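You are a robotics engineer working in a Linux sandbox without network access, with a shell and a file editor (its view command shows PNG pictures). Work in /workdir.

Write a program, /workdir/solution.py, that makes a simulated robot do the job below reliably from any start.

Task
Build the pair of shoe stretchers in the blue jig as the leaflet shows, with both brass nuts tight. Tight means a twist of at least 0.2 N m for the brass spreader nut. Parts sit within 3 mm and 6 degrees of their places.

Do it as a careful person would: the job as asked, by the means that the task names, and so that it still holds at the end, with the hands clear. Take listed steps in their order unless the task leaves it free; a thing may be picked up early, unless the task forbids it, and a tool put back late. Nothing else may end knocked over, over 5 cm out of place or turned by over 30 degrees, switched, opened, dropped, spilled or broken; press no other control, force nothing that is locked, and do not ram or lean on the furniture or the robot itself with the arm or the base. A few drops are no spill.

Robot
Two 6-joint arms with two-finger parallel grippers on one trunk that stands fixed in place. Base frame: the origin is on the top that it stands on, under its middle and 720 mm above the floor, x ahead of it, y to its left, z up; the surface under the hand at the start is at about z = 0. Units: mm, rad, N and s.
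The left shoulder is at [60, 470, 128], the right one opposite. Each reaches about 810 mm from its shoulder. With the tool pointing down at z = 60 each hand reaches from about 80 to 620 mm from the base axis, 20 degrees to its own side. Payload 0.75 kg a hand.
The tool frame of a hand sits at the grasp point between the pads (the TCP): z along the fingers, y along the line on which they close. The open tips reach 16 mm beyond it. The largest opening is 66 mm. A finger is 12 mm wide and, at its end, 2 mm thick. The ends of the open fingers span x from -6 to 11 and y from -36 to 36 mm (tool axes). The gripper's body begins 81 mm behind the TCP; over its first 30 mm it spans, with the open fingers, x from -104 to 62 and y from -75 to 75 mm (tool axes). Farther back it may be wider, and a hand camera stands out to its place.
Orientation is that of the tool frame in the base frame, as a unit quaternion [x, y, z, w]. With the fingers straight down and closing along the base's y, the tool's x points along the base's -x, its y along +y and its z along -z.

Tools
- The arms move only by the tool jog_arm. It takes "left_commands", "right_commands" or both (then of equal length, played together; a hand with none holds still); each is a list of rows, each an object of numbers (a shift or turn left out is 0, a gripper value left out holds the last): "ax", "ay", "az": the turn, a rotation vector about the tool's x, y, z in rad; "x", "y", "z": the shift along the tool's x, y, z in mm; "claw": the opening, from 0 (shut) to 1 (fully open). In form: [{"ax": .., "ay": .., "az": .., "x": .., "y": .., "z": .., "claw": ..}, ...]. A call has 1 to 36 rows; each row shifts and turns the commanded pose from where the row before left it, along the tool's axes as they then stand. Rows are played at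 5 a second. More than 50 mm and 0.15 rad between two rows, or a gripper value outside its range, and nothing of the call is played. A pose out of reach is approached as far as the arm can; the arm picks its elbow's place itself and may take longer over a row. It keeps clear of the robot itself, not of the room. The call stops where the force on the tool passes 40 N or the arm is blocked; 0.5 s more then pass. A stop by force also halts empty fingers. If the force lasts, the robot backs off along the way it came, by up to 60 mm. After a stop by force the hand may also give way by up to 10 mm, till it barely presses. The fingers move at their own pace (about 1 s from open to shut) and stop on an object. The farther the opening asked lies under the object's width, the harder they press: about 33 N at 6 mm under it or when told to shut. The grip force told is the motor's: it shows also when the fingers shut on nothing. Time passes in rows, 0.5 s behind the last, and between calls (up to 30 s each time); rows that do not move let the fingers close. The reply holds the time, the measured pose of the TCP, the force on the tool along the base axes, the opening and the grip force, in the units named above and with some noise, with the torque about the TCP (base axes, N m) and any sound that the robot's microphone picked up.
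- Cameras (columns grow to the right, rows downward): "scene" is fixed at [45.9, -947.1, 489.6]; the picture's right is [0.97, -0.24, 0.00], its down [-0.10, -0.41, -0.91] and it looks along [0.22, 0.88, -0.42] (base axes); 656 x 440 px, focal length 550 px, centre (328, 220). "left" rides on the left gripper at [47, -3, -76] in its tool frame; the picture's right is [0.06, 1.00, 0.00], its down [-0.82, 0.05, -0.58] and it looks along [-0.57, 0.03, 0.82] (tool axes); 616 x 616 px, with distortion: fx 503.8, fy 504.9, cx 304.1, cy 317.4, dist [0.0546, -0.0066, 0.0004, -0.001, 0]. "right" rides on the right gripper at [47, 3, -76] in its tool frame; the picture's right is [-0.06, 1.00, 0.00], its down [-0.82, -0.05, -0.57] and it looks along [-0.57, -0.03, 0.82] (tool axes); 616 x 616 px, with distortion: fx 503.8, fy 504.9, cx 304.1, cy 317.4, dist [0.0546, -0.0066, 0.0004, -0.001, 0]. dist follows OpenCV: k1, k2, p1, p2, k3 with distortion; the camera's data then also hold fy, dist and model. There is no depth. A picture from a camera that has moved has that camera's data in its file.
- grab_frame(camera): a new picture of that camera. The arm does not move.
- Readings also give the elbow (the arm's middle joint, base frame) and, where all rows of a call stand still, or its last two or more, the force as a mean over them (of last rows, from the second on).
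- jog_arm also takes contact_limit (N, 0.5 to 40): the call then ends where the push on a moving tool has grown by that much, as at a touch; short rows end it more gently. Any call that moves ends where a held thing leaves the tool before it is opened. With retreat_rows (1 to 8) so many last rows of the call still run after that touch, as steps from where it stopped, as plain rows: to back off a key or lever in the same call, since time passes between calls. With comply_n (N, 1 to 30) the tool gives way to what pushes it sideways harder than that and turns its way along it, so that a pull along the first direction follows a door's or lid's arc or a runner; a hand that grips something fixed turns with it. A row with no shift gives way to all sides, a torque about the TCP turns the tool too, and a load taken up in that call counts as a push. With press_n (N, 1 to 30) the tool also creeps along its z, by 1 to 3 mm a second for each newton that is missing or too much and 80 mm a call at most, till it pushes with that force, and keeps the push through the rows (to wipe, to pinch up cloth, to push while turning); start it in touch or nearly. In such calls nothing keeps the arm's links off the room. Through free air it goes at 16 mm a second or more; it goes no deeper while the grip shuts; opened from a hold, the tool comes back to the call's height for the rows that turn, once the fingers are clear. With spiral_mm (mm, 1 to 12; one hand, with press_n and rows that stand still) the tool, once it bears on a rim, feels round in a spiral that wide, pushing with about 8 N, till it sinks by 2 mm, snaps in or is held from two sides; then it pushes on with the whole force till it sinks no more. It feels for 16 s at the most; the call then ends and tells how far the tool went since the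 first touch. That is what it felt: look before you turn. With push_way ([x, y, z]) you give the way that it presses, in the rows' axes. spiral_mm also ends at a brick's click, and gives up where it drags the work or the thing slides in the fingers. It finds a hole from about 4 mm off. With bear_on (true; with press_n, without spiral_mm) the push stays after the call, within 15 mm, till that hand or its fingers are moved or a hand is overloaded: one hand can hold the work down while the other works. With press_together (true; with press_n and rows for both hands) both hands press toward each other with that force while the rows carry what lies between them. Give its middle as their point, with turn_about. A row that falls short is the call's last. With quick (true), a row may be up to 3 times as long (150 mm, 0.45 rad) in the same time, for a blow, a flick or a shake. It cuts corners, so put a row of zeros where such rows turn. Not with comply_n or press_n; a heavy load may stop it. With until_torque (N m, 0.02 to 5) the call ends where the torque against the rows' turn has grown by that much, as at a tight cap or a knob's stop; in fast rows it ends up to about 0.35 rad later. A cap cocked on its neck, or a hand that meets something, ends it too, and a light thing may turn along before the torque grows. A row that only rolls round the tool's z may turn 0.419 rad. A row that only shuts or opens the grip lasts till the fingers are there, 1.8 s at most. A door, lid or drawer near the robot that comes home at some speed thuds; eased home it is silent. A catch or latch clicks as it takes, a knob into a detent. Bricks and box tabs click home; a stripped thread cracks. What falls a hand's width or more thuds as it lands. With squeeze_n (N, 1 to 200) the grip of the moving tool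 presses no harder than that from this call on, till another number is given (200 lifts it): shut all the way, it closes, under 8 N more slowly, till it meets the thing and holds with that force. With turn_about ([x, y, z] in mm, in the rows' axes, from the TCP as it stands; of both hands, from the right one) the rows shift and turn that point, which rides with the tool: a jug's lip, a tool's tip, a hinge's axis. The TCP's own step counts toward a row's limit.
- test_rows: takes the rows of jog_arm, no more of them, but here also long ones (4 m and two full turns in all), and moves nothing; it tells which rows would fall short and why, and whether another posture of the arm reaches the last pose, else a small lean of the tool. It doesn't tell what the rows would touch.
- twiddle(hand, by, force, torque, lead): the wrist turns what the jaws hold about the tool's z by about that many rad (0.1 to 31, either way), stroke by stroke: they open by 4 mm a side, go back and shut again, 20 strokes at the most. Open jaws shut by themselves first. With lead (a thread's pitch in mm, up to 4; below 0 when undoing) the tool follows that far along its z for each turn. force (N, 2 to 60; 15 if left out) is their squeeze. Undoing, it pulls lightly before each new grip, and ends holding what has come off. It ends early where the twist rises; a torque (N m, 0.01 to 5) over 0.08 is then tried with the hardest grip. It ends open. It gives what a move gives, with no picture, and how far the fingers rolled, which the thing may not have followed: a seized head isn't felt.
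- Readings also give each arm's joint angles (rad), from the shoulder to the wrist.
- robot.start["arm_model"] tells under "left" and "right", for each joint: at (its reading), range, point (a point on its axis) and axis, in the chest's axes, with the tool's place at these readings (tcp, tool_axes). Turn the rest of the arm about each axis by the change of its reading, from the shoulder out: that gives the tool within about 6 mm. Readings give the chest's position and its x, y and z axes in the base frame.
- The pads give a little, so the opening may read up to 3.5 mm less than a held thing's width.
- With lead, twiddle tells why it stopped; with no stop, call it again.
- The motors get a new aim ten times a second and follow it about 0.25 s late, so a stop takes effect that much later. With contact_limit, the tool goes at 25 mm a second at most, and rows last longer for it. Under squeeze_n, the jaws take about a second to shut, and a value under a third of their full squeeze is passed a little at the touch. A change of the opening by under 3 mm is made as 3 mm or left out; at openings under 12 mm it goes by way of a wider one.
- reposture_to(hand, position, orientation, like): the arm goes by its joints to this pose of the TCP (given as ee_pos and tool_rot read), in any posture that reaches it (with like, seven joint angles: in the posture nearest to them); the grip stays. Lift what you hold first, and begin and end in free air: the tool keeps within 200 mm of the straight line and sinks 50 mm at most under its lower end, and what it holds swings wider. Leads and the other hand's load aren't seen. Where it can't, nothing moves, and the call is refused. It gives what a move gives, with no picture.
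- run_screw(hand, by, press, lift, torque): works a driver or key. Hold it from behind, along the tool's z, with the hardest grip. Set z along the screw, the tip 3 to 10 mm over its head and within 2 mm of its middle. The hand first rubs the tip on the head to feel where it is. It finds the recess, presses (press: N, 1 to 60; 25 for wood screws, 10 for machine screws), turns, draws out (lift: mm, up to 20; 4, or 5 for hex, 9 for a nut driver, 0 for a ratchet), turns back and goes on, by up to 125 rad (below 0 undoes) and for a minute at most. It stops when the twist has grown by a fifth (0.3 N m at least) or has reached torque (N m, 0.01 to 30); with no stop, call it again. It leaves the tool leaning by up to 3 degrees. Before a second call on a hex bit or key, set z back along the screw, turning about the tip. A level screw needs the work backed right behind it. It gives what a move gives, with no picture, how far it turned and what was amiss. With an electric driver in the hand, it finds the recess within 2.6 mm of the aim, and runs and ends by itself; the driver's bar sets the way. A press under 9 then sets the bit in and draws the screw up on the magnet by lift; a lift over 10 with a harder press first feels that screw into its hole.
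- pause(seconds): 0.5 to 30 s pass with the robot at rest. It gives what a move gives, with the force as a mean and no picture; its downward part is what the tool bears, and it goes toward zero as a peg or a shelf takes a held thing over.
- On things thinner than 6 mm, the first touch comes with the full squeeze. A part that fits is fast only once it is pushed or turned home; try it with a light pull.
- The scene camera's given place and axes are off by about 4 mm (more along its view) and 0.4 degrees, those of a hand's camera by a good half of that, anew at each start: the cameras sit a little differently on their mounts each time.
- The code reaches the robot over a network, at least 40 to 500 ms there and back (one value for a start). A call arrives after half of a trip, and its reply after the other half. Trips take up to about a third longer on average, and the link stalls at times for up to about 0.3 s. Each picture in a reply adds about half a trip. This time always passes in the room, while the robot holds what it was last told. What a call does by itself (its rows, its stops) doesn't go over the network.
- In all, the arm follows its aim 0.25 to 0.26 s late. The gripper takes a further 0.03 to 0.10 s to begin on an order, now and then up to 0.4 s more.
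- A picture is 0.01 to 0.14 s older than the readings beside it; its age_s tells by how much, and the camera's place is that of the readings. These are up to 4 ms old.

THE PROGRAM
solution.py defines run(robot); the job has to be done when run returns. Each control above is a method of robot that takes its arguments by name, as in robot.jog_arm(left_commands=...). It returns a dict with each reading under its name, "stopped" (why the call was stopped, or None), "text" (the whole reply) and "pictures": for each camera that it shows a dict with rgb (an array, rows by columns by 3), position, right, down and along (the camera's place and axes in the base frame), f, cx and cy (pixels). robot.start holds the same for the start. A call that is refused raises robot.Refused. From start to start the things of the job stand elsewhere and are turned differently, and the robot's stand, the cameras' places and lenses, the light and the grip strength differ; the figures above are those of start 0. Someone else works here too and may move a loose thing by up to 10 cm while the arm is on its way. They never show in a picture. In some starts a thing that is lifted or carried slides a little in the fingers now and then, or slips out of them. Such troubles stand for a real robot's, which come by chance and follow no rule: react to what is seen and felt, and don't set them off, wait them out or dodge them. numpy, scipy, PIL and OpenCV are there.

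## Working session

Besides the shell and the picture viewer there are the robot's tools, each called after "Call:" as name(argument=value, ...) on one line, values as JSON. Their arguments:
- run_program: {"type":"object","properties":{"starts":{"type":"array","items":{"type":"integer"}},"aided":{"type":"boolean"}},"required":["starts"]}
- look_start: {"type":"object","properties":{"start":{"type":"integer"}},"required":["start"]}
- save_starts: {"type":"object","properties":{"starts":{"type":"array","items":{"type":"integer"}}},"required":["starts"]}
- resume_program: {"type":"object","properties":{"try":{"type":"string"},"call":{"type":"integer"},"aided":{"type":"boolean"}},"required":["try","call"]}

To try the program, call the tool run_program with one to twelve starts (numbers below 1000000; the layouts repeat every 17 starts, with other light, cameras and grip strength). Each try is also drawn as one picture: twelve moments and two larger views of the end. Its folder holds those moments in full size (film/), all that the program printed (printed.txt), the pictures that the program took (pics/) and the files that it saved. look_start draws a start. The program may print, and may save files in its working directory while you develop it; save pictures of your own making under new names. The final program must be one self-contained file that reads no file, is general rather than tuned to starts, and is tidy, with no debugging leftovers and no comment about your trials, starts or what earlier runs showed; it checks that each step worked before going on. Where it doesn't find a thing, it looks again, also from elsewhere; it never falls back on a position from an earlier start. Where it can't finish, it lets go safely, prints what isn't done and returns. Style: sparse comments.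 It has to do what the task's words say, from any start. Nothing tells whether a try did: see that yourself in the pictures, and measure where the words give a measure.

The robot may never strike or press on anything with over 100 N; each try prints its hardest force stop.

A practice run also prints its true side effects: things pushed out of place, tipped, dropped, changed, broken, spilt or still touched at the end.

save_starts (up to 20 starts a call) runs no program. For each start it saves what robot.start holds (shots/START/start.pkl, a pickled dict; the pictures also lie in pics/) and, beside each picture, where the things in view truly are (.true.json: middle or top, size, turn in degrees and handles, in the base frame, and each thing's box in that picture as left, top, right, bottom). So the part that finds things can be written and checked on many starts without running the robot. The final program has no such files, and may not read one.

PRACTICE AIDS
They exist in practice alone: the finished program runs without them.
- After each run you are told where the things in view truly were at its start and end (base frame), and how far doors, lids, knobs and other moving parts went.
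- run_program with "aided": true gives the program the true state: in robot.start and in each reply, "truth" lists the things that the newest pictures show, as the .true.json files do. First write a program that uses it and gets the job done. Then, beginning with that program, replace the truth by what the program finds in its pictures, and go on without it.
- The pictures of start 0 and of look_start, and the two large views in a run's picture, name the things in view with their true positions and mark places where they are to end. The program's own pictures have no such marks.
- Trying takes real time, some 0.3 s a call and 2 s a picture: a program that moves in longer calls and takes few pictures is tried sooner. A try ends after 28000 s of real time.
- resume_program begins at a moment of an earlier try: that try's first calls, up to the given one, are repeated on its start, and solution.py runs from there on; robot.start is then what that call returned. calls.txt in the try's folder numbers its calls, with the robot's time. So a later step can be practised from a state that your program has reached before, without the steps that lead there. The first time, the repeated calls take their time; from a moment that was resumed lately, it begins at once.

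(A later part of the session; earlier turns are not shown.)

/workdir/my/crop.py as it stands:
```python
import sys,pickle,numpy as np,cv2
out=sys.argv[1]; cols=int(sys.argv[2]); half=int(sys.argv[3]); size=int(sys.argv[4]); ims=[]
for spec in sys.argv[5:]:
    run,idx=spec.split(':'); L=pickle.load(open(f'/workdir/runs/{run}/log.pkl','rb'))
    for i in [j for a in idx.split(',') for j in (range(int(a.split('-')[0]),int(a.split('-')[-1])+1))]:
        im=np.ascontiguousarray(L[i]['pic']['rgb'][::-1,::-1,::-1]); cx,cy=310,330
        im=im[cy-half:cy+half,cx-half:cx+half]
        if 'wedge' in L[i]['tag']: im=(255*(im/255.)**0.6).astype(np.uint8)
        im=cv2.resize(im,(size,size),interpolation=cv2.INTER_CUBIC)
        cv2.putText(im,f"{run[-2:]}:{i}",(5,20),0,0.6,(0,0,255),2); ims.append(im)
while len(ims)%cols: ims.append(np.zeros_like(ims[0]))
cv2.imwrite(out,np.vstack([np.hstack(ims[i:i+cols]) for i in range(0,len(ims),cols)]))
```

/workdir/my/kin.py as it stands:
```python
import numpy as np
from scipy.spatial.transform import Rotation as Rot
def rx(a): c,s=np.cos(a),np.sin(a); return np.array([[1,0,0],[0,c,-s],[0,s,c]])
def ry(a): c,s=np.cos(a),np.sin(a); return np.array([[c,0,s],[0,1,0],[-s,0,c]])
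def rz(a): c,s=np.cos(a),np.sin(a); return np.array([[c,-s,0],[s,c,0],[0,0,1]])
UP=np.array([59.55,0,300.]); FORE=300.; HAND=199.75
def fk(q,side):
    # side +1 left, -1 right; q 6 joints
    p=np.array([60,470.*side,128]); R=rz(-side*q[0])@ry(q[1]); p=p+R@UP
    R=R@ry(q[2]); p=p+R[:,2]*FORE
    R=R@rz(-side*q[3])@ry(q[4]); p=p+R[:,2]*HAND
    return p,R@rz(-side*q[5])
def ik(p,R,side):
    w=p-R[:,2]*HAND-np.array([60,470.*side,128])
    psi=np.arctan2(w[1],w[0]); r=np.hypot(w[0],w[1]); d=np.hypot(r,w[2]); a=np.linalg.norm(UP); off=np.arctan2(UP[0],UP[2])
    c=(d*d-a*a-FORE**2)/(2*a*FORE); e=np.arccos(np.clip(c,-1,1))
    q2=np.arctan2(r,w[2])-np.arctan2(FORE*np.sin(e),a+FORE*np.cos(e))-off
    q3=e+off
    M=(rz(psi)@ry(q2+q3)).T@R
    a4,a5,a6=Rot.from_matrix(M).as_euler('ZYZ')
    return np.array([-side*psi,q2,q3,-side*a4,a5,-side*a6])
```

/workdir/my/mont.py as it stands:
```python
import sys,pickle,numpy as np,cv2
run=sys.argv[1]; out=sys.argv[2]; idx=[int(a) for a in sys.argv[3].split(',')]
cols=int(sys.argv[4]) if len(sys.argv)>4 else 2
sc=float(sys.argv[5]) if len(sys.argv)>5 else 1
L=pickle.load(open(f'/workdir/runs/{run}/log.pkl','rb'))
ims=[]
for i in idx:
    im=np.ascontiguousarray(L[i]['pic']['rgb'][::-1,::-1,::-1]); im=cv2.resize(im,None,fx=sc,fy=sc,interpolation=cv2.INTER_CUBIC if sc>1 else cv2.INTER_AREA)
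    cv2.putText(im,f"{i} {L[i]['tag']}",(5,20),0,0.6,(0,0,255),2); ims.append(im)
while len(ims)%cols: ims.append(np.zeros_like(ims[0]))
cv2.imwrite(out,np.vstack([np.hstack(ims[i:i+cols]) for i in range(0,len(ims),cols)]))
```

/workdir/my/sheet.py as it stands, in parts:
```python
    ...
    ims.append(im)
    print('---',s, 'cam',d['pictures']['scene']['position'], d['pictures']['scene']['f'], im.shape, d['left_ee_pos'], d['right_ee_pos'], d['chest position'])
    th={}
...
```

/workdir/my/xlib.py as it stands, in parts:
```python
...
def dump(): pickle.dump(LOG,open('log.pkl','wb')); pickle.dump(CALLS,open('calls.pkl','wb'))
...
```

View /workdir/my/a.png

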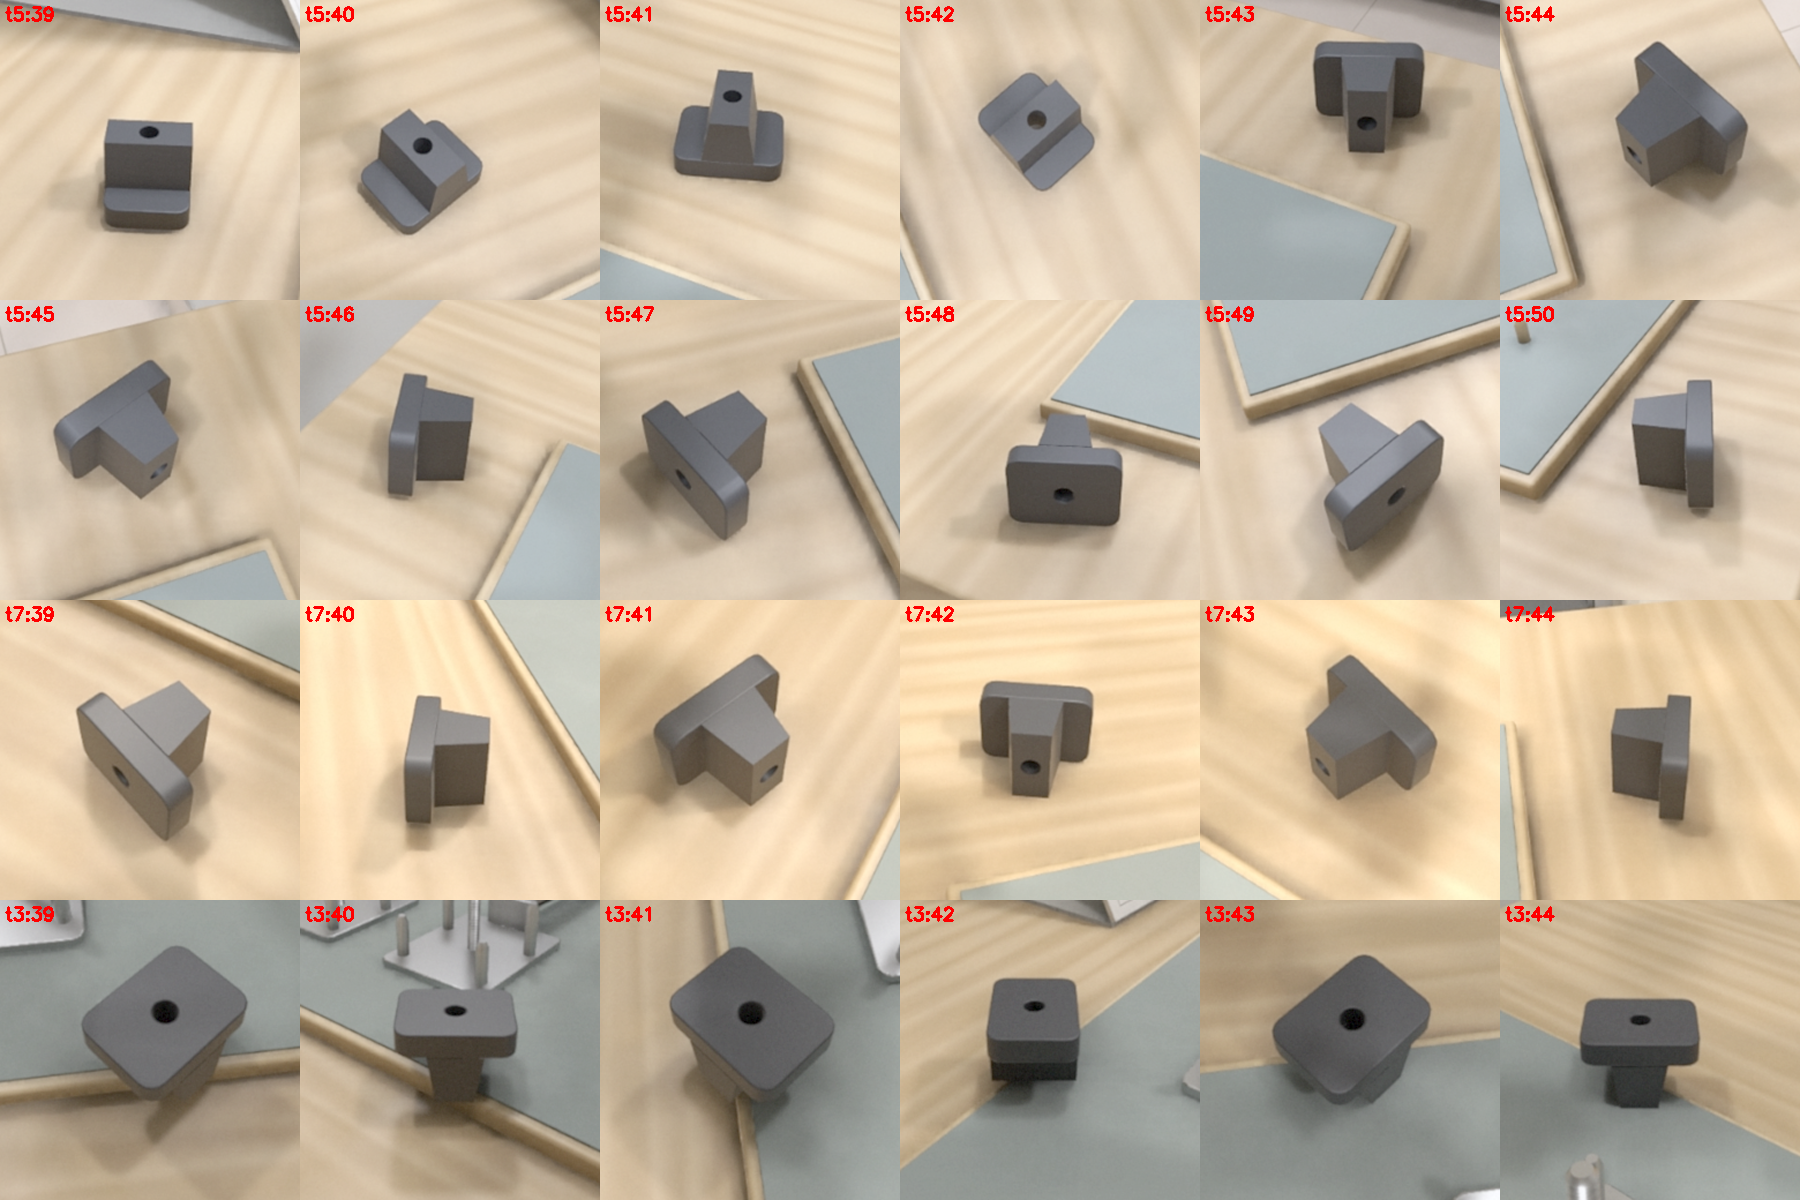

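View /workdir/my/b.png

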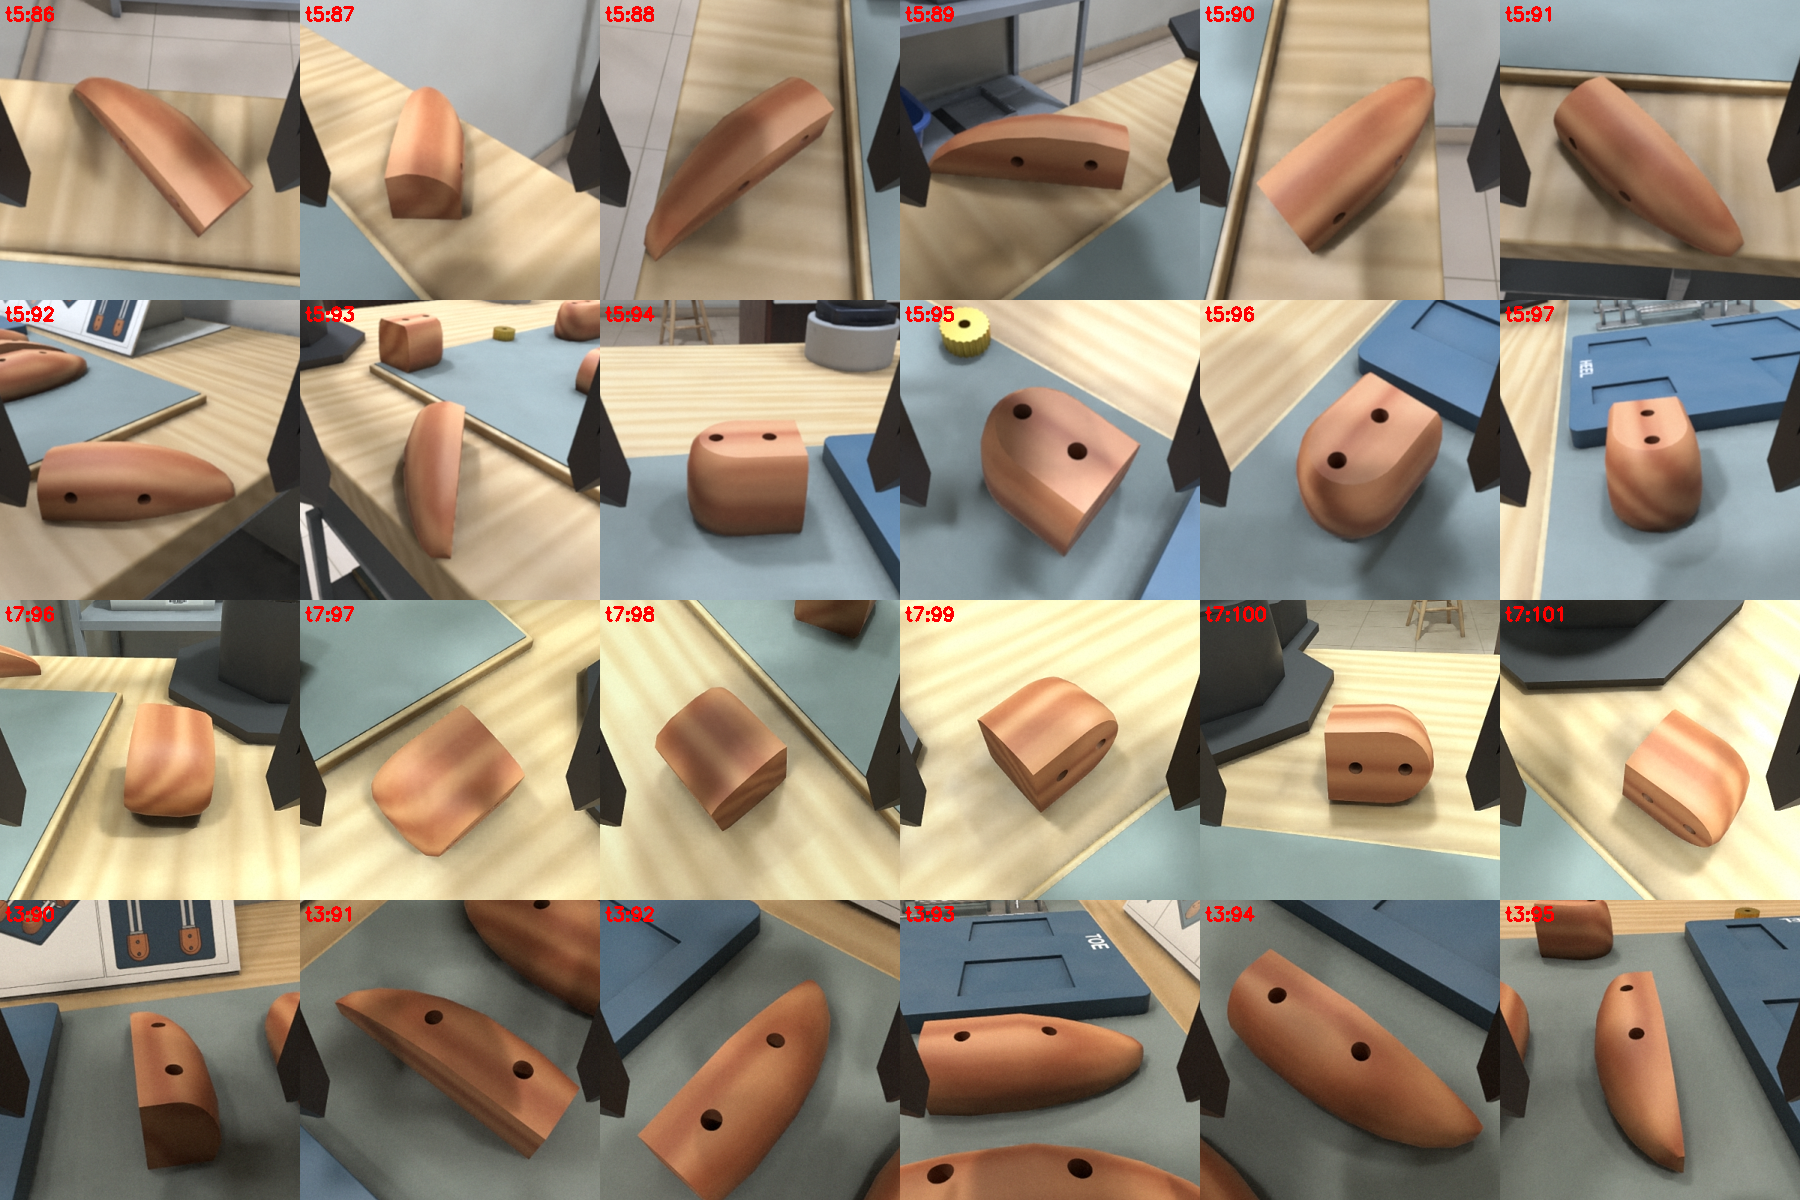

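```bash
cd /workdir
cat > my/vis0.py <<'E'
import numpy as np, cv2, pickle, sys
from scipy.spatial import ConvexHull
from scipy.spatial.transform import Rotation as Rot
np.set_printoptions(precision=2,suppress=True,linewidth=170)
def T_(R=None,p=(0,0,0)):
    T=np.eye(4); T[:3,3]=p
    if R is not None: T[:3,:3]=R
    return T
def inv(T): return T_(T[:3,:3].T,-T[:3,:3].T@T[:3,3])
def app(T,X): return X@T[:3,:3].T+T[:3,3]
def exp6(v): return T_(Rot.from_rotvec(v[3:]).as_matrix(),v[:3])
def log6(T): return np.r_[T[:3,3],Rot.from_matrix(T[:3,:3]).as_rotvec()]
def rrect(cx,cy,lx,ly,r,n=5):
    a=np.linspace(0,np.pi/2,n+1); out=[]
    for k,(sx,sy) in enumerate(((1,1),(-1,1),(-1,-1),(1,-1))):
        out.append(np.c_[cx+sx*(lx/2-r)+r*np.cos(a+k*np.pi/2),cy+sy*(ly/2-r)+r*np.sin(a+k*np.pi/2)])
    return np.vstack(out)
def ring(cx,cy,r,n=20):
    a=np.arange(n)*2*np.pi/n; return np.c_[cx+r*np.cos(a),cy+r*np.sin(a)]
def at(xy,z): return np.c_[xy,np.full(len(xy),z,float)]
class Shape:
    def __init__(s): s.solids=[]; s.E=[]; s.V=[]
    def solid(s,V,sharp=40,tag=0,draw=True):
        V=np.asarray(V,float); h=ConvexHull(V); eq=h.equations; s.V.append(V[h.vertices])
        s.solids.append(np.unique(np.round(eq,6),axis=0))
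        if not draw: return s
        for f,(tri,nb) in enumerate(zip(h.simplices,h.neighbors)):
            for k in range(3):
                g=nb[k]; c=eq[f,:3]@eq[g,:3]
                if g>f and c<0.999999:
                    s.edge(V[tri[(k+1)%3]],V[tri[(k+2)%3]],eq[f,:3],eq[g,:3],1 if c<np.cos(np.radians(sharp)) else 0,tag)
        return s
    def edge(s,a,b,n1,n2,kind,tag):
        n=int(np.ceil(np.linalg.norm(b-a)/12))
        for i in range(n): s.E.append(np.r_[a+(b-a)*i/n,a+(b-a)*(i+1)/n,n1,n2,kind,tag])
    def loop(s,P,n,tag,closed=True):
        P=np.asarray(P,float); n=np.asarray(n,float)
        for a,b in list(zip(P,np.roll(P,-1,0)))[:None if closed else -1]: s.edge(a,b,n,n,2,tag)
        return s
    def done(s): s.E=np.array(s.E); return s
    def hides(s,eye,X,skin=0.25):
        hid=np.zeros(len(X),bool)
        for eq in s.solids:
            a=eq[:,:3]@eye+eq[:,3]+skin; b=X@eq[:,:3].T+eq[:,3]+skin
            with np.errstate(divide='ignore',invalid='ignore'): t=a/(a-b)
            t0=np.where((a>0)&(b<=0),t,0).max(1); t1=np.where((a<=0)&(b>0),t,1).min(1)
            hid|=(t0<t1)&~((a>0)&(b>0)).any(1)
        return hid
    def outline(s,T,view,step=4):
        eye=inv(T)[:3,3]; E=s.E; d=eye-E[:,:3]; d/=np.linalg.norm(d,axis=1)[:,None]
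        f1=(d*E[:,6:9]).sum(1); f2=(d*E[:,9:12]).sum(1); sil=f1*f2<0
        A=app(T,E[:,:3]); B=app(T,E[:,3:6])
        k=(sil|((E[:,12]>0)&(np.minimum(f1,f2)>0.15)))&(A[:,2]>15)&(B[:,2]>15)
        E,A,B,sil=E[k],A[k],B[k],sil[k]; a=view.proj(A); b=view.proj(B)
        k=(np.abs((a+b)/2-view.size/2)<view.size/2+40).all(1); E,a,b,sil=E[k],a[k],b[k],sil[k]
        ln=np.linalg.norm(b-a,axis=1); cum=np.r_[0,np.cumsum(ln)]; u=np.arange(step/2,cum[-1],step)
        i=np.searchsorted(cum,u)-1; t=((u-cum[i])/ln[i])[:,None]
        X=E[i,:3]*(1-t)+E[i,3:6]*t; tn=(b-a)[i]/ln[i,None]; nr=np.c_[tn[:,1],-tn[:,0]]
        uv=view.proj(app(T,X)); out=view.proj(app(T,X+0.2*(E[i,6:9]+E[i,9:12])))-uv
        nr*=np.where(sil[i]&((out*nr).sum(1)<0),-1,1)[:,None]
        k=~s.hides(eye,X)&view.clear(uv)
        return X[k],uv[k],nr[k],sil[i][k],E[i,13][k]
_maps={}
class View:
    def __init__(s,pic,fingers=True):
        s.f=pic['f']; s.c=np.array([pic['cx'],pic['cy']]); im=pic['rgb']; s.size=np.array(im.shape[1::-1])
        if 'dist' in pic:
            key=(s.f,pic['fy'],*s.c,*pic['dist'])
            if key not in _maps:
                K=np.array([[s.f,0,s.c[0]],[0,pic['fy'],s.c[1]],[0,0,1]]); K2=K.copy(); K2[1,1]=s.f
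                _maps[key]=cv2.initUndistortRectifyMap(K,np.array(pic['dist'],float),None,K2,tuple(s.size),cv2.CV_32FC1)
            im=cv2.remap(im,*_maps[key],cv2.INTER_CUBIC)
        s.rgb=im; s.im=cv2.GaussianBlur(im.astype(np.float32),(0,0),0.7)
        R=np.array([pic['right'],pic['down'],pic['along']]).T; s.T=T_(Rot.from_matrix(R).as_matrix(),pic['position'])
        m=np.zeros(im.shape[:2],np.uint8); m[14:-14,14:-14]=1
        if fingers:
            cv2.fillPoly(m,[np.array(p) for p in ([[0,255],[140,215],[158,268],[30,616],[0,616]],[[616,245],[472,195],[458,255],[570,616],[616,616]])],0)
        s.mask=m
    def proj(s,X): return X[:,:2]/X[:,2:]*s.f+s.c
    def clear(s,uv):
        i=np.clip(np.round(uv),0,s.size-1).astype(int); return s.mask[i[:,1],i[:,0]]>0
    def profile(s,im,uv,nr,d):
        tn=np.c_[-nr[:,1],nr[:,0]]; out=0
        for o in(-1.2,0,1.2):
            m=((uv+o*tn)[:,None]+nr[:,None]*d[None,:,None]).astype(np.float32)
            out=out+cv2.remap(im,m[...,0],m[...,1],cv2.INTER_LINEAR,borderMode=cv2.BORDER_REPLICATE)
        return out/3
def find_edges(view,uv,nr,rng,im=None,signed=False,floor=3):
    d=np.arange(-int(rng)-2,int(rng)+3,1.)
    P=view.profile(view.im if im is None else im,uv,nr,d)
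    g=(P[:,2:]-P[:,:-2])/2
    g=np.linalg.norm(g,axis=2) if g.ndim==3 else (np.maximum(-g,0) if signed else np.abs(g))
    c=g[:,1:-1]; pk=(c>=g[:,:-2])&(c>g[:,2:]); d=d[2:-2]
    sc=pk*np.sqrt(c)*np.exp(-(d/rng)**2*1.5); k=sc.argmax(1); r=np.arange(len(k))
    a,b,c2=g[r,k],g[r,k+1],g[r,k+2]
    off=d[k]+0.5*(a-c2)/np.minimum(a-2*b+c2,-1e-6)
    w=pk[r,k]*np.clip((b-floor*0.4)/floor,0,1)
    return np.where(w>0,off,0),w
def jac(view,Xc,nr):
    z=Xc[:,2:]; g=np.c_[nr,-(nr*Xc[:,:2]).sum(1,keepdims=True)/z]*view.f/z
    return np.c_[g,np.cross(Xc,g)]   # left twist in camera frame
def draw(view,items,path=None,scale=1):
    im=cv2.resize(view.rgb[:,:,::-1],None,fx=scale,fy=scale,interpolation=cv2.INTER_CUBIC)
    for sh,T in items:
        X,uv,nr,sil,tag=sh.outline(T,view,3)
        for p,k in zip(uv,sil): cv2.circle(im,tuple(int(v) for v in (p+0.5)*scale-0.5+0.5),0 if scale<2 else 1,(0,255,0) if k else (0,0,255),-1)
    im=np.ascontiguousarray(im[::-1,::-1])
    if path: cv2.imwrite(path,im)
    return im
def grid(ims,cols,path):
    ims=list(ims)
    while len(ims)%cols: ims.append(np.zeros_like(ims[0]))
    cv2.imwrite(path,np.vstack([np.hstack(ims[i:i+cols]) for i in range(0,len(ims),cols)]))
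def rectify(view,Tc,x0,x1,y0,y1,z,res):
    xs=np.arange(x1,x0,-res); ys=np.arange(y1,y0,-res); Y,X=np.meshgrid(ys,xs)
    P=app(inv(Tc),np.c_[X.ravel(),Y.ravel(),np.full(X.size,z)]); uv=view.proj(P); ok=view.clear(uv)&(P[:,2]>0)
    m=uv.reshape(*X.shape,2).astype(np.float32)
    return cv2.remap(view.rgb,m[...,0],m[...,1],cv2.INTER_CUBIC),ok.reshape(X.shape)
E
cat > my/cal1.py <<'E'
from vis0 import *
jig=Shape().solid(np.vstack([at(rrect(348,0,270,210,10),z) for z in(11,25)])).done()
def fitcam(v,Tc,shapes,rngs,blue=None,sil_only=False):
    T0=Tc.copy()
    for rng in rngs:
        Tw=inv(Tc); Js=[];rs=[];ws=[]
        for sh in shapes:
            X,uv,nr,sil,tag=sh.outline(Tw,v)
            if sil_only: X,uv,nr=X[sil],uv[sil],nr[sil]
            if not len(X): continue
            off,w=find_edges(v,uv,nr,rng,blue,blue is not None)
            Js.append(jac(v,app(Tw,X),nr)); rs.append(off); ws.append(w)
        J=np.vstack(Js); r=np.concatenate(rs); w0=np.concatenate(ws)
        W=np.diag(1/np.array([8,8,8,.07,.07,.07])**2); e=log6(Tw@T0); d=np.zeros(6); s=max(rng/2,0.6)
        for it in range(6):
            w=w0/(1+((r-J@d)/s)**2)**2/s**2/4; H=J.T@(J*w[:,None])
            d=np.linalg.solve(H+W,J.T@(w*r)-W@e); s=max(s*0.75,rng/8,0.6)
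        Tc=inv(exp6(d)@Tw)
    res=r-J@d
    return Tc,H,(np.abs(res)<1)[w0>0].mean(),np.median(np.abs(res[w0>0])),len(r)
def blueness(v):
    im=v.im+8; return cv2.GaussianBlur(np.clip((np.log(im[...,2])-np.log(im[...,0])-0.25)/0.2,0,1)*100,(0,0),1)
if __name__=='__main__':
    out={}; ims=[]
    for s in (3,5,7):
        L=pickle.load(open(f'/workdir/runs/006_start{s}/log.pkl','rb'))
        for i,l in enumerate(L):
            if l['tag']!='jig': continue
            v=View(l['pic'])
            Tc,*_=fitcam(v,v.T,[jig],[70,50,30,20,10,6],blueness(v),True)
            Tc,H,inl,med,n=fitcam(v,Tc,[jig],[5,3,2.5])
            out[s,i]=(Tc,H,inl,med,n)
            if i%8==0 and s==3: ims.append(draw(v,[(jig,inv(Tc))])); print(s,i,log6(inv(v.T)@Tc)*[1,1,1,57.3,57.3,57.3],round(inl,2),round(med,2),n)
    pickle.dump(out,open('/workdir/my/cams1.pkl','wb'))
    print(np.sort([o[2] for o in out.values()])[::8])
    acc=0;cnt=0
    for s in (3,5,7):
        L=pickle.load(open(f'/workdir/runs/006_start{s}/log.pkl','rb'))
        for (ss,i),o in out.items():
            if ss==s and o[2]>0.75:
                im,ok=rectify(View(L[i]['pic']),o[0],188,508,-130,130,25,0.25); acc=acc+im*ok[...,None].astype(float); cnt=cnt+ok
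    m=(acc/np.maximum(cnt,1)[...,None]); cv2.imwrite('/workdir/my/b.png',m[:,:,::-1].astype(np.uint8)); np.save('/workdir/my/jigmean.npy',m)
    grid(ims[:6],3,'/workdir/my/a.png')
E
cd my; time python3 cal1.py
```

```text
3 0 [ 7.48 -4.99  1.69 -0.84 -1.13  2.44] 0.84 0.12 402
3 8 [  1.27  -0.56 -10.32  -0.12  -1.09   3.36] 0.98 0.05 355
3 16 [ 7.69 -0.76  0.97  0.84 -2.33  2.31] 0.87 0.15 285
3 24 [ 3.65 -6.43  2.65 -0.9  -2.06  2.06] 0.95 0.21 274
3 64 [10.17 -2.96 -6.41 -2.37 -0.6   3.1 ] 0.88 0.09 336
3 72 [ 3.66  8.31  3.15 -1.01 -3.07  1.42] 0.95 0.17 251
3 80 [ 3.09  4.58  3.05 -0.42 -3.41  1.05] 0.99 0.11 276
3 88 [ 1.91  0.48 -3.08  2.13  0.1   3.17] 0.95 0.15 248
[0.55 0.77 0.84 0.87 0.88 0.89 0.91 0.92 0.93 0.94 0.94 0.95 0.95 0.96 0.96 0.96 0.97 0.97 0.98 0.98 0.99 0.99 0.99 1.  ]
real	0m23.995s
user	0m40.708s
sys	0m1.773s
```

View /workdir/my/b.png

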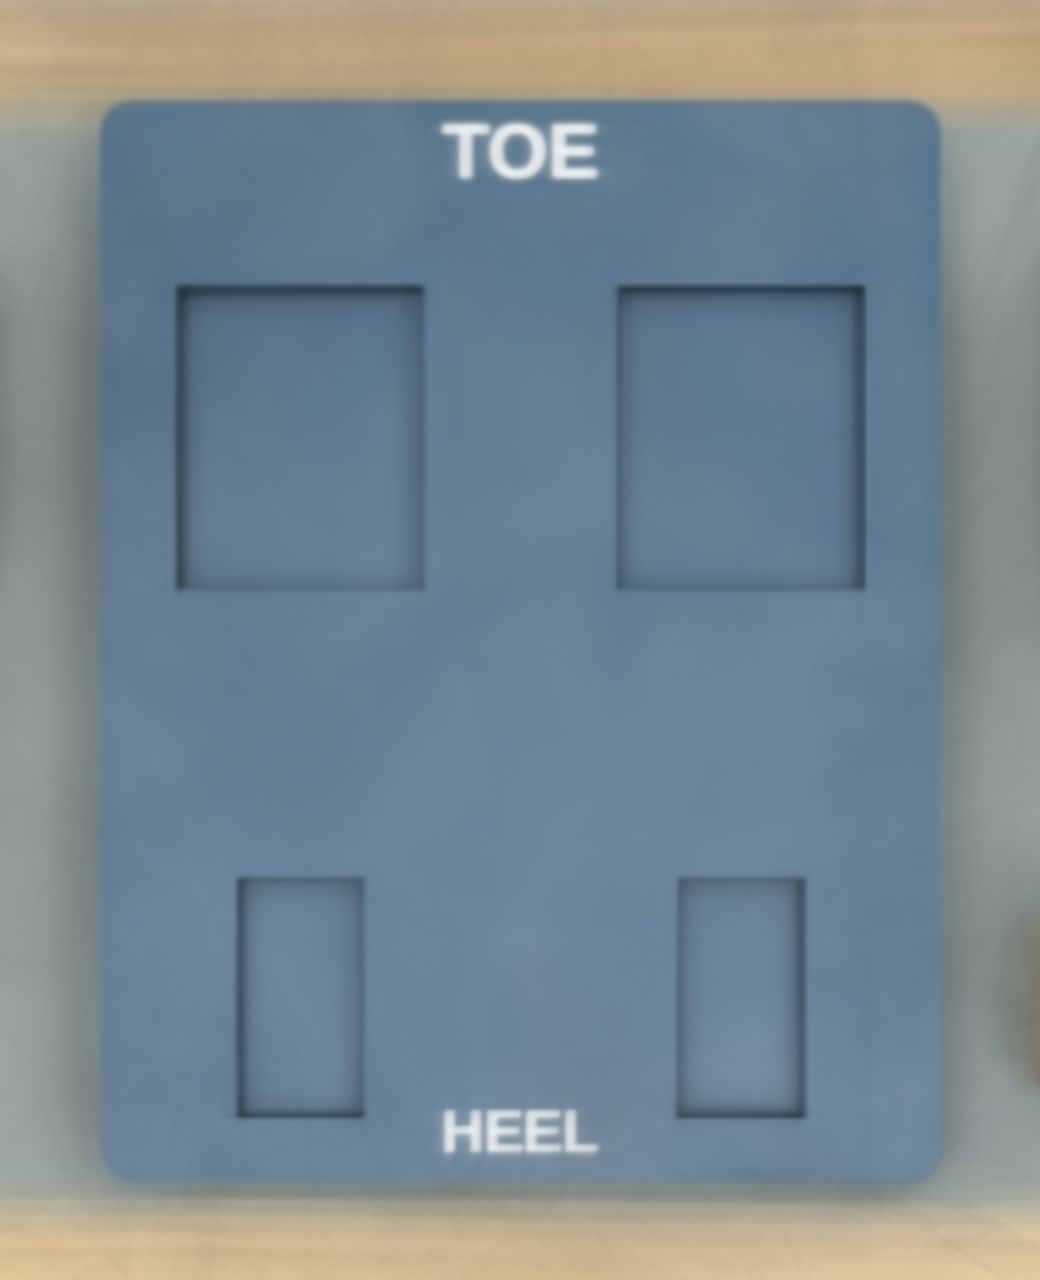

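```bash
cd /workdir/my; cat > shapefit.py <<'E'
from vis0 import *
from scipy.spatial import cKDTree
def closest(E,tree,X):
    _,i=tree.query(X,k=min(12,len(E))); A=E[i,:3]; D=E[i,3:6]-A
    t=np.clip(((X[:,None]-A)*D).sum(2)/(D*D).sum(2),0,1); P=A+t[...,None]*D
    k=np.linalg.norm(P-X[:,None],axis=2).argmin(1); return P[np.arange(len(X)),k]
def fit_shape(build,par,free,obs,rngs,reg=3.0,step=4,others=None,verbose=True):
    """obs: list of dict(view, T (cam<-obj), W (6x6 prior), T0)"""
    for rng in rngs:
        sh=build(par); pert=[]
        for k in free:
            p=dict(par); p[k]+=0.01; E=build(p).E; pert.append((E,cKDTree((E[:,:3]+E[:,3:6])/2)))
        data=[]
        for o in obs:
            v=o['view']; X,uv,nr,sil,tag=sh.outline(o['T'],v,step)
            if 'hide' in o:
                k=~o['hide'](o,X); X,uv,nr,sil,tag=X[k],uv[k],nr[k],sil[k],tag[k]
            if len(X)<5: data.append(None); continue
            off,w=find_edges(v,uv,nr,rng); J=jac(v,app(o['T'],X),nr)
            Jp=np.array([(((closest(E,t,X)-X)/0.01)@o['T'][:3,:3].T*J[:,:3]).sum(1) for E,t in pert]).T.reshape(len(X),len(free))
            data.append([J,Jp,off,w,np.zeros(6)])
        dp=np.zeros(len(free)); s=max(rng/2,0.6)
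        for it in range(5):
            Hp=np.eye(len(free))/reg**2; gp=np.zeros(len(free)); back=[]
            for o,d in zip(obs,data):
                if d is None: back.append(None); continue
                J,Jp,r,w0,dx=d; w=w0/(1+((r-J@dx-Jp@dp)/s)**2)**2/s**2/4
                A=np.linalg.inv(J.T@(J*w[:,None])+o['W']); B=J.T@(Jp*w[:,None]); g=J.T@(w*r)-o['W']@log6(o['T']@inv(o['T0']))
                Hp+=Jp.T@(Jp*w[:,None])-B.T@A@B; gp+=Jp.T@(w*r)-B.T@A@g; back.append((A,B,g))
            dp=np.linalg.solve(Hp,gp) if len(free) else dp
            for d,b in zip(data,back):
                if d is not None: d[4]=b[0]@(b[2]-b[1]@dp)
            s=max(s*0.75,rng/8,0.6)
        res=[]
        for o,d in zip(obs,data):
            if d is not None:
                o['T']=exp6(d[4])@o['T']; r=(d[2]-d[0]@d[4]-d[1]@dp)[d[3]>0]; res.append(r); o['inl']=(np.abs(r)<1).sum()/len(d[2])
                o['H']=d[0].T@(d[0]*(d[3]/(1+((d[2]-d[0]@d[4]-d[1]@dp)/0.6)**2)**2/0.36/4)[:,None])
            else: o['inl']=0; o['H']=np.zeros((6,6))
        for k,x in zip(free,dp): par[k]+=x
        res=np.concatenate(res)
    if verbose:
        sd=np.sqrt(np.diag(np.linalg.inv(Hp))) if len(free) else []
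        print('med',np.median(np.abs(res)).round(3),'inl',(np.abs(res)<1).mean().round(3),' '.join(f'{k}={par[k]:.2f}({e:.2f})' for k,e in zip(free,sd)))
    return par
WC=np.diag(1/np.array([8,8,8,.07,.07,.07])**2)
def box(x0,x1,y0,y1): return np.array([[x0,y0],[x1,y0],[x1,y1],[x0,y1]],float)
def prism(xy,z0,z1): return np.vstack([at(xy,z0),at(xy,z1)])
def world(p):
    s=Shape().solid(prism(rrect(348,0,270,p['jw'],p['jr']),p['jz0'],25),tag=1)
    for y in(-p['py'],p['py']):
        for a,b,w in((p['t0'],p['t1'],p['tw']),(p['h0'],p['h1'],p['hw'])):
            P=at(box(a,b,y-w/2,y+w/2),25)
            for k,n in enumerate(([0,1,0],[-1,0,0],[0,-1,0],[1,0,0])):
                n=np.array(n,float); s.edge(P[k],P[(k+1)%4],n,np.array([0,0,1.]),1,2)
    s.loop(at(box(p['mx0'],p['mx1'],-p['my'],p['my']),p['mz']),[0,0,1],3)
    return s.done()
E
cat > cal2.py <<'E'
from shapefit import *
C=pickle.load(open('cams1.pkl','rb')); obs=[]
for s in (3,5,7):
    L=pickle.load(open(f'/workdir/runs/006_start{s}/log.pkl','rb'))
    for (ss,i),o in C.items():
        if ss==s and o[2]>0.7 and i%2==0:
            v=View(L[i]['pic']); obs.append(dict(view=v,T=inv(o[0]),T0=inv(v.T),W=WC,key=(s,i)))
par=dict(jw=210,jr=9,jz0=11,py=55,t0=360.5,t1=436.5,tw=62,h0=228.5,h1=288.5,hw=32,mx0=201,mx1=495,my=417,mz=11)
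fit_shape(world,par,list(par),obs,[6,4,3,2.5,2.5],step=6)
sh=world(par)
grid([draw(o['view'],[(sh,o['T'])]) for o in obs[3::16][:6]],3,'a.png')
E
time python3 cal2.py
```

```text
med 0.151 inl 0.956 jw=209.75(0.03) jr=7.99(0.13) jz0=25.44(0.03) py=55.06(0.01) t0=360.52(0.03) t1=437.23(0.03) tw=62.58(0.02) h0=228.40(0.02) h1=288.96(0.03) hw=32.55(0.02) mx0=201.53(0.02) mx1=494.16(0.04) my=416.89(0.30) mz=11.09(0.05)
real	0m9.630s
user	0m9.608s
sys	0m0.552s
```

View /workdir/my/a.png

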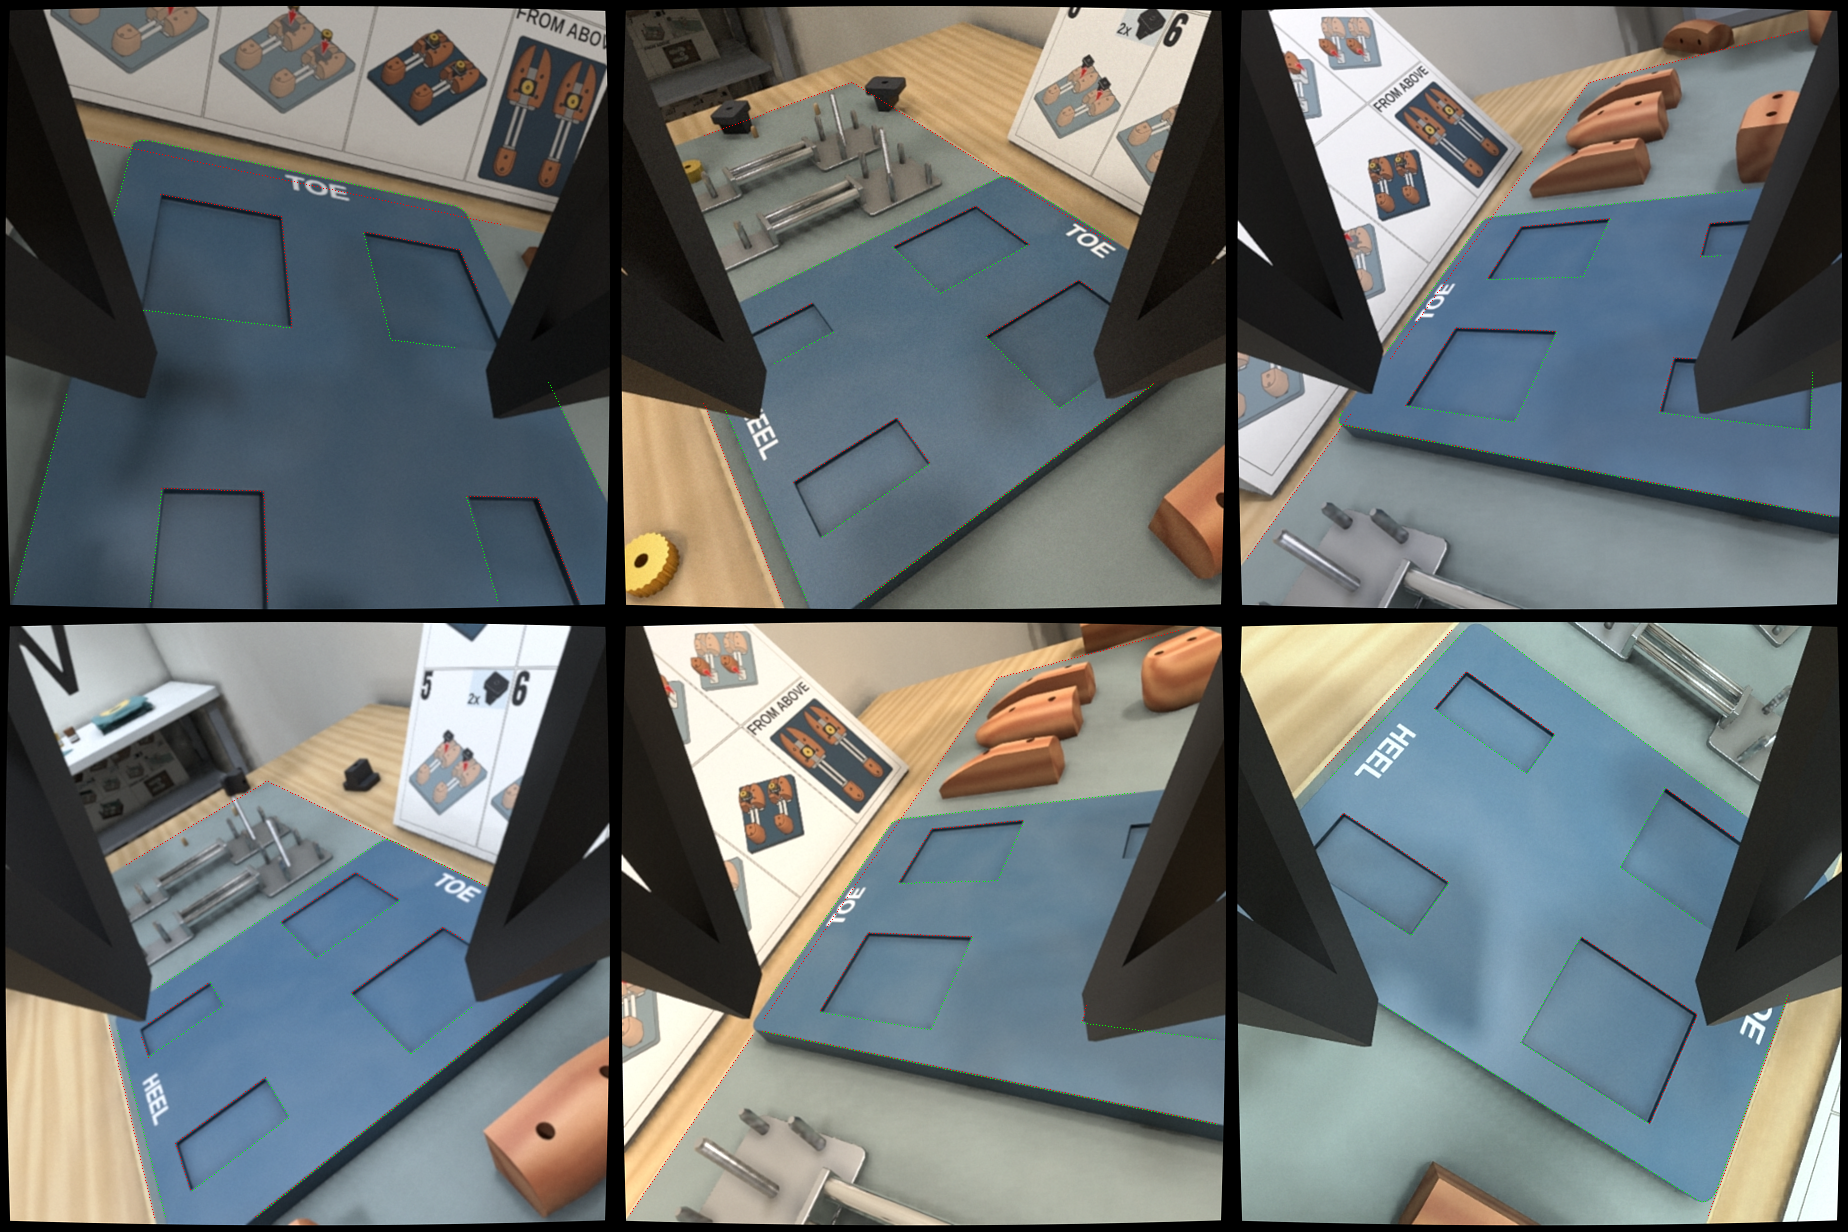

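```bash
cd /workdir/my; cat > cal2.py <<'E'
from shapefit import *
C=pickle.load(open('cams1.pkl','rb')); obs=[]
for s in (3,5,7):
    L=pickle.load(open(f'/workdir/runs/006_start{s}/log.pkl','rb'))
    for (ss,i),o in C.items():
        if ss==s:
            v=View(L[i]['pic']); v.mask&=cv2.erode((cv2.blur(v.im,(5,5)).max(2)>48).astype(np.uint8),np.ones((1,1),np.uint8))|1
            l={k:x for k,x in L[i].items() if k not in('pic','truth')}
            obs.append(dict(view=v,T=inv(o[0]),T0=inv(v.T),W=WC,key=(s,i),l=l))
    del L
par=dict(jw=210,jr=8,jz0=11,py=55,t0=360.5,t1=436.5,tw=62,h0=228.5,h1=288.5,hw=32,mx0=201,mx1=495,my=417,mz=11)
fit_shape(world,par,[k for k in par if k!='jz0'],obs,[5,3,2.5,2.5],step=6)
pickle.dump([{k:x for k,x in o.items() if k!='view'} for o in obs],open('cams2.pkl','wb'))
print(np.sort([o['inl'] for o in obs])[:12])
E
time python3 cal2.py
cat > cal3.py <<'E'
from vis0 import *
from kin import *
obs=pickle.load(open('cams2.pkl','rb'))
def chain(q,side):
    P=[];A=[]
    p=np.array([60,470.*side,128]); P.append(p);A.append(np.array([0,0,-side])); R=rz(-side*q[0])
    P.append(p);A.append(R[:,1]); R=R@ry(q[1]); p=p+R@UP
    P.append(p);A.append(R[:,1]); R=R@ry(q[2]); p=p+R[:,2]*FORE
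    P.append(p);A.append(-side*R[:,2]); R=R@rz(-side*q[3])
    P.append(p);A.append(R[:,1]); R=R@ry(q[4]); p=p+R[:,2]*HAND
    P.append(p);A.append(-side*R[:,2])
    return np.array(P),np.array(A,float)
if __name__=='__main__':
  W=np.full((1200,1800,3),255,np.uint8)
  for si,s in enumerate((3,5,7)):
    for hi,hand in enumerate(('left','right')):
        side=1-2*hi; O=[o for o in obs if o['key'][0]==s and o['l']['hand']==hand and o['inl']>0.6]
        M=[inv(T_(o['l']['R'],o['l']['p']))@inv(o['T0']) for o in O]
        print(s,hand,len(O),np.mean([log6(m) for m in M],0).round(4).tolist(),np.std([log6(m) for m in M],0))
        Mm=exp6(np.mean([log6(m) for m in M],0)); D=[];Q=[]
        for o in O:
            Tt=inv(o['T'])@inv(Mm); Tr=inv(o['T0'])@inv(Mm)
            D.append(ik(Tt[:3,3],Tt[:3,:3],side)-ik(Tr[:3,3],Tr[:3,:3],side)); Q.append(o['l']['q'])
        D=np.array(D)*1000; print('   ',D.mean(0),D.std(0))
        for j in range(6):
            x0=(si*2+hi)*300; y0=100+200*j; cv2.line(W,(x0,y0),(x0+290,y0),(200,200,200))
            for k,d in enumerate(D): cv2.circle(W,(x0+5+k*9,int(y0-d[j]*1.3)),3,(0,0,255) if hi else (255,0,0),-1)
  cv2.imwrite('a.png',W)
E
python3 cal3.py
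```

```text
med 0.205 inl 0.895 jw=209.56(0.03) jr=7.59(0.11) py=54.89(0.01) t0=360.22(0.02) t1=436.86(0.02) tw=62.48(0.02) h0=228.43(0.02) h1=288.86(0.02) hw=32.45(0.02) mx0=201.52(0.02) mx1=494.15(0.04) my=416.01(0.29) mz=10.67(0.05)
[0.27 0.35 0.36 0.37 0.38 0.39 0.41 0.47 0.47 0.48 0.49 0.51]
3 left 26 [46.8646, -2.727, -75.3886, -0.4898, -0.4618, 1.4595] [0.38 0.33 0.16 0.   0.   0.  ]
    [ 10.09   2.75   5.83 -24.12  -9.73 -36.1 ] [ 5.95 12.13 20.82  7.81 13.19  9.17]
3 right 23 [47.0262, 2.8506, -75.6544, -0.4691, -0.4981, 1.5743] [0.25 0.21 0.17 0.   0.   0.  ]
    [ 11.94 -13.8   20.23  15.19 -39.57  58.37] [ 3.62  7.97 14.67  6.41 12.3   8.73]
5 left 28 [47.0603, -2.8298, -75.4732, -0.4904, -0.4619, 1.4609] [0.25 0.37 0.17 0.   0.   0.  ]
    [  5.95 -32.44  38.59  33.38 -45.35  -9.87] [11.3  17.31 29.44  8.59 18.05 16.03]
5 right 32 [46.9986, 2.7774, -75.7103, -0.4692, -0.4979, 1.5752] [0.32 0.25 0.18 0.   0.   0.  ]
    [-31.43 -17.98   5.75  71.35  18.23 -28.69] [ 7.13 11.23 17.92  3.91 11.73  7.9 ]
7 left 24 [46.9714, -2.6123, -75.3838, -0.4908, -0.4616, 1.459] [0.39 0.37 0.17 0.   0.   0.  ]
    [ 1.52  1.16 -9.   -3.25  9.47 26.67] [ 6.11  6.96 11.17  7.83  8.45  7.08]
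7 right 31 [47.019, 2.8556, -75.6299, -0.4692, -0.4977, 1.5739] [0.31 0.26 0.21 0.   0.   0.  ]
    [ 19.17   2.53  -9.71 -35.54   9.01  24.75] [ 4.49  7.74 12.49  3.68  8.32  4.67]
real	0m18.695s
user	0m18.423s
sys	0m1.187s
```

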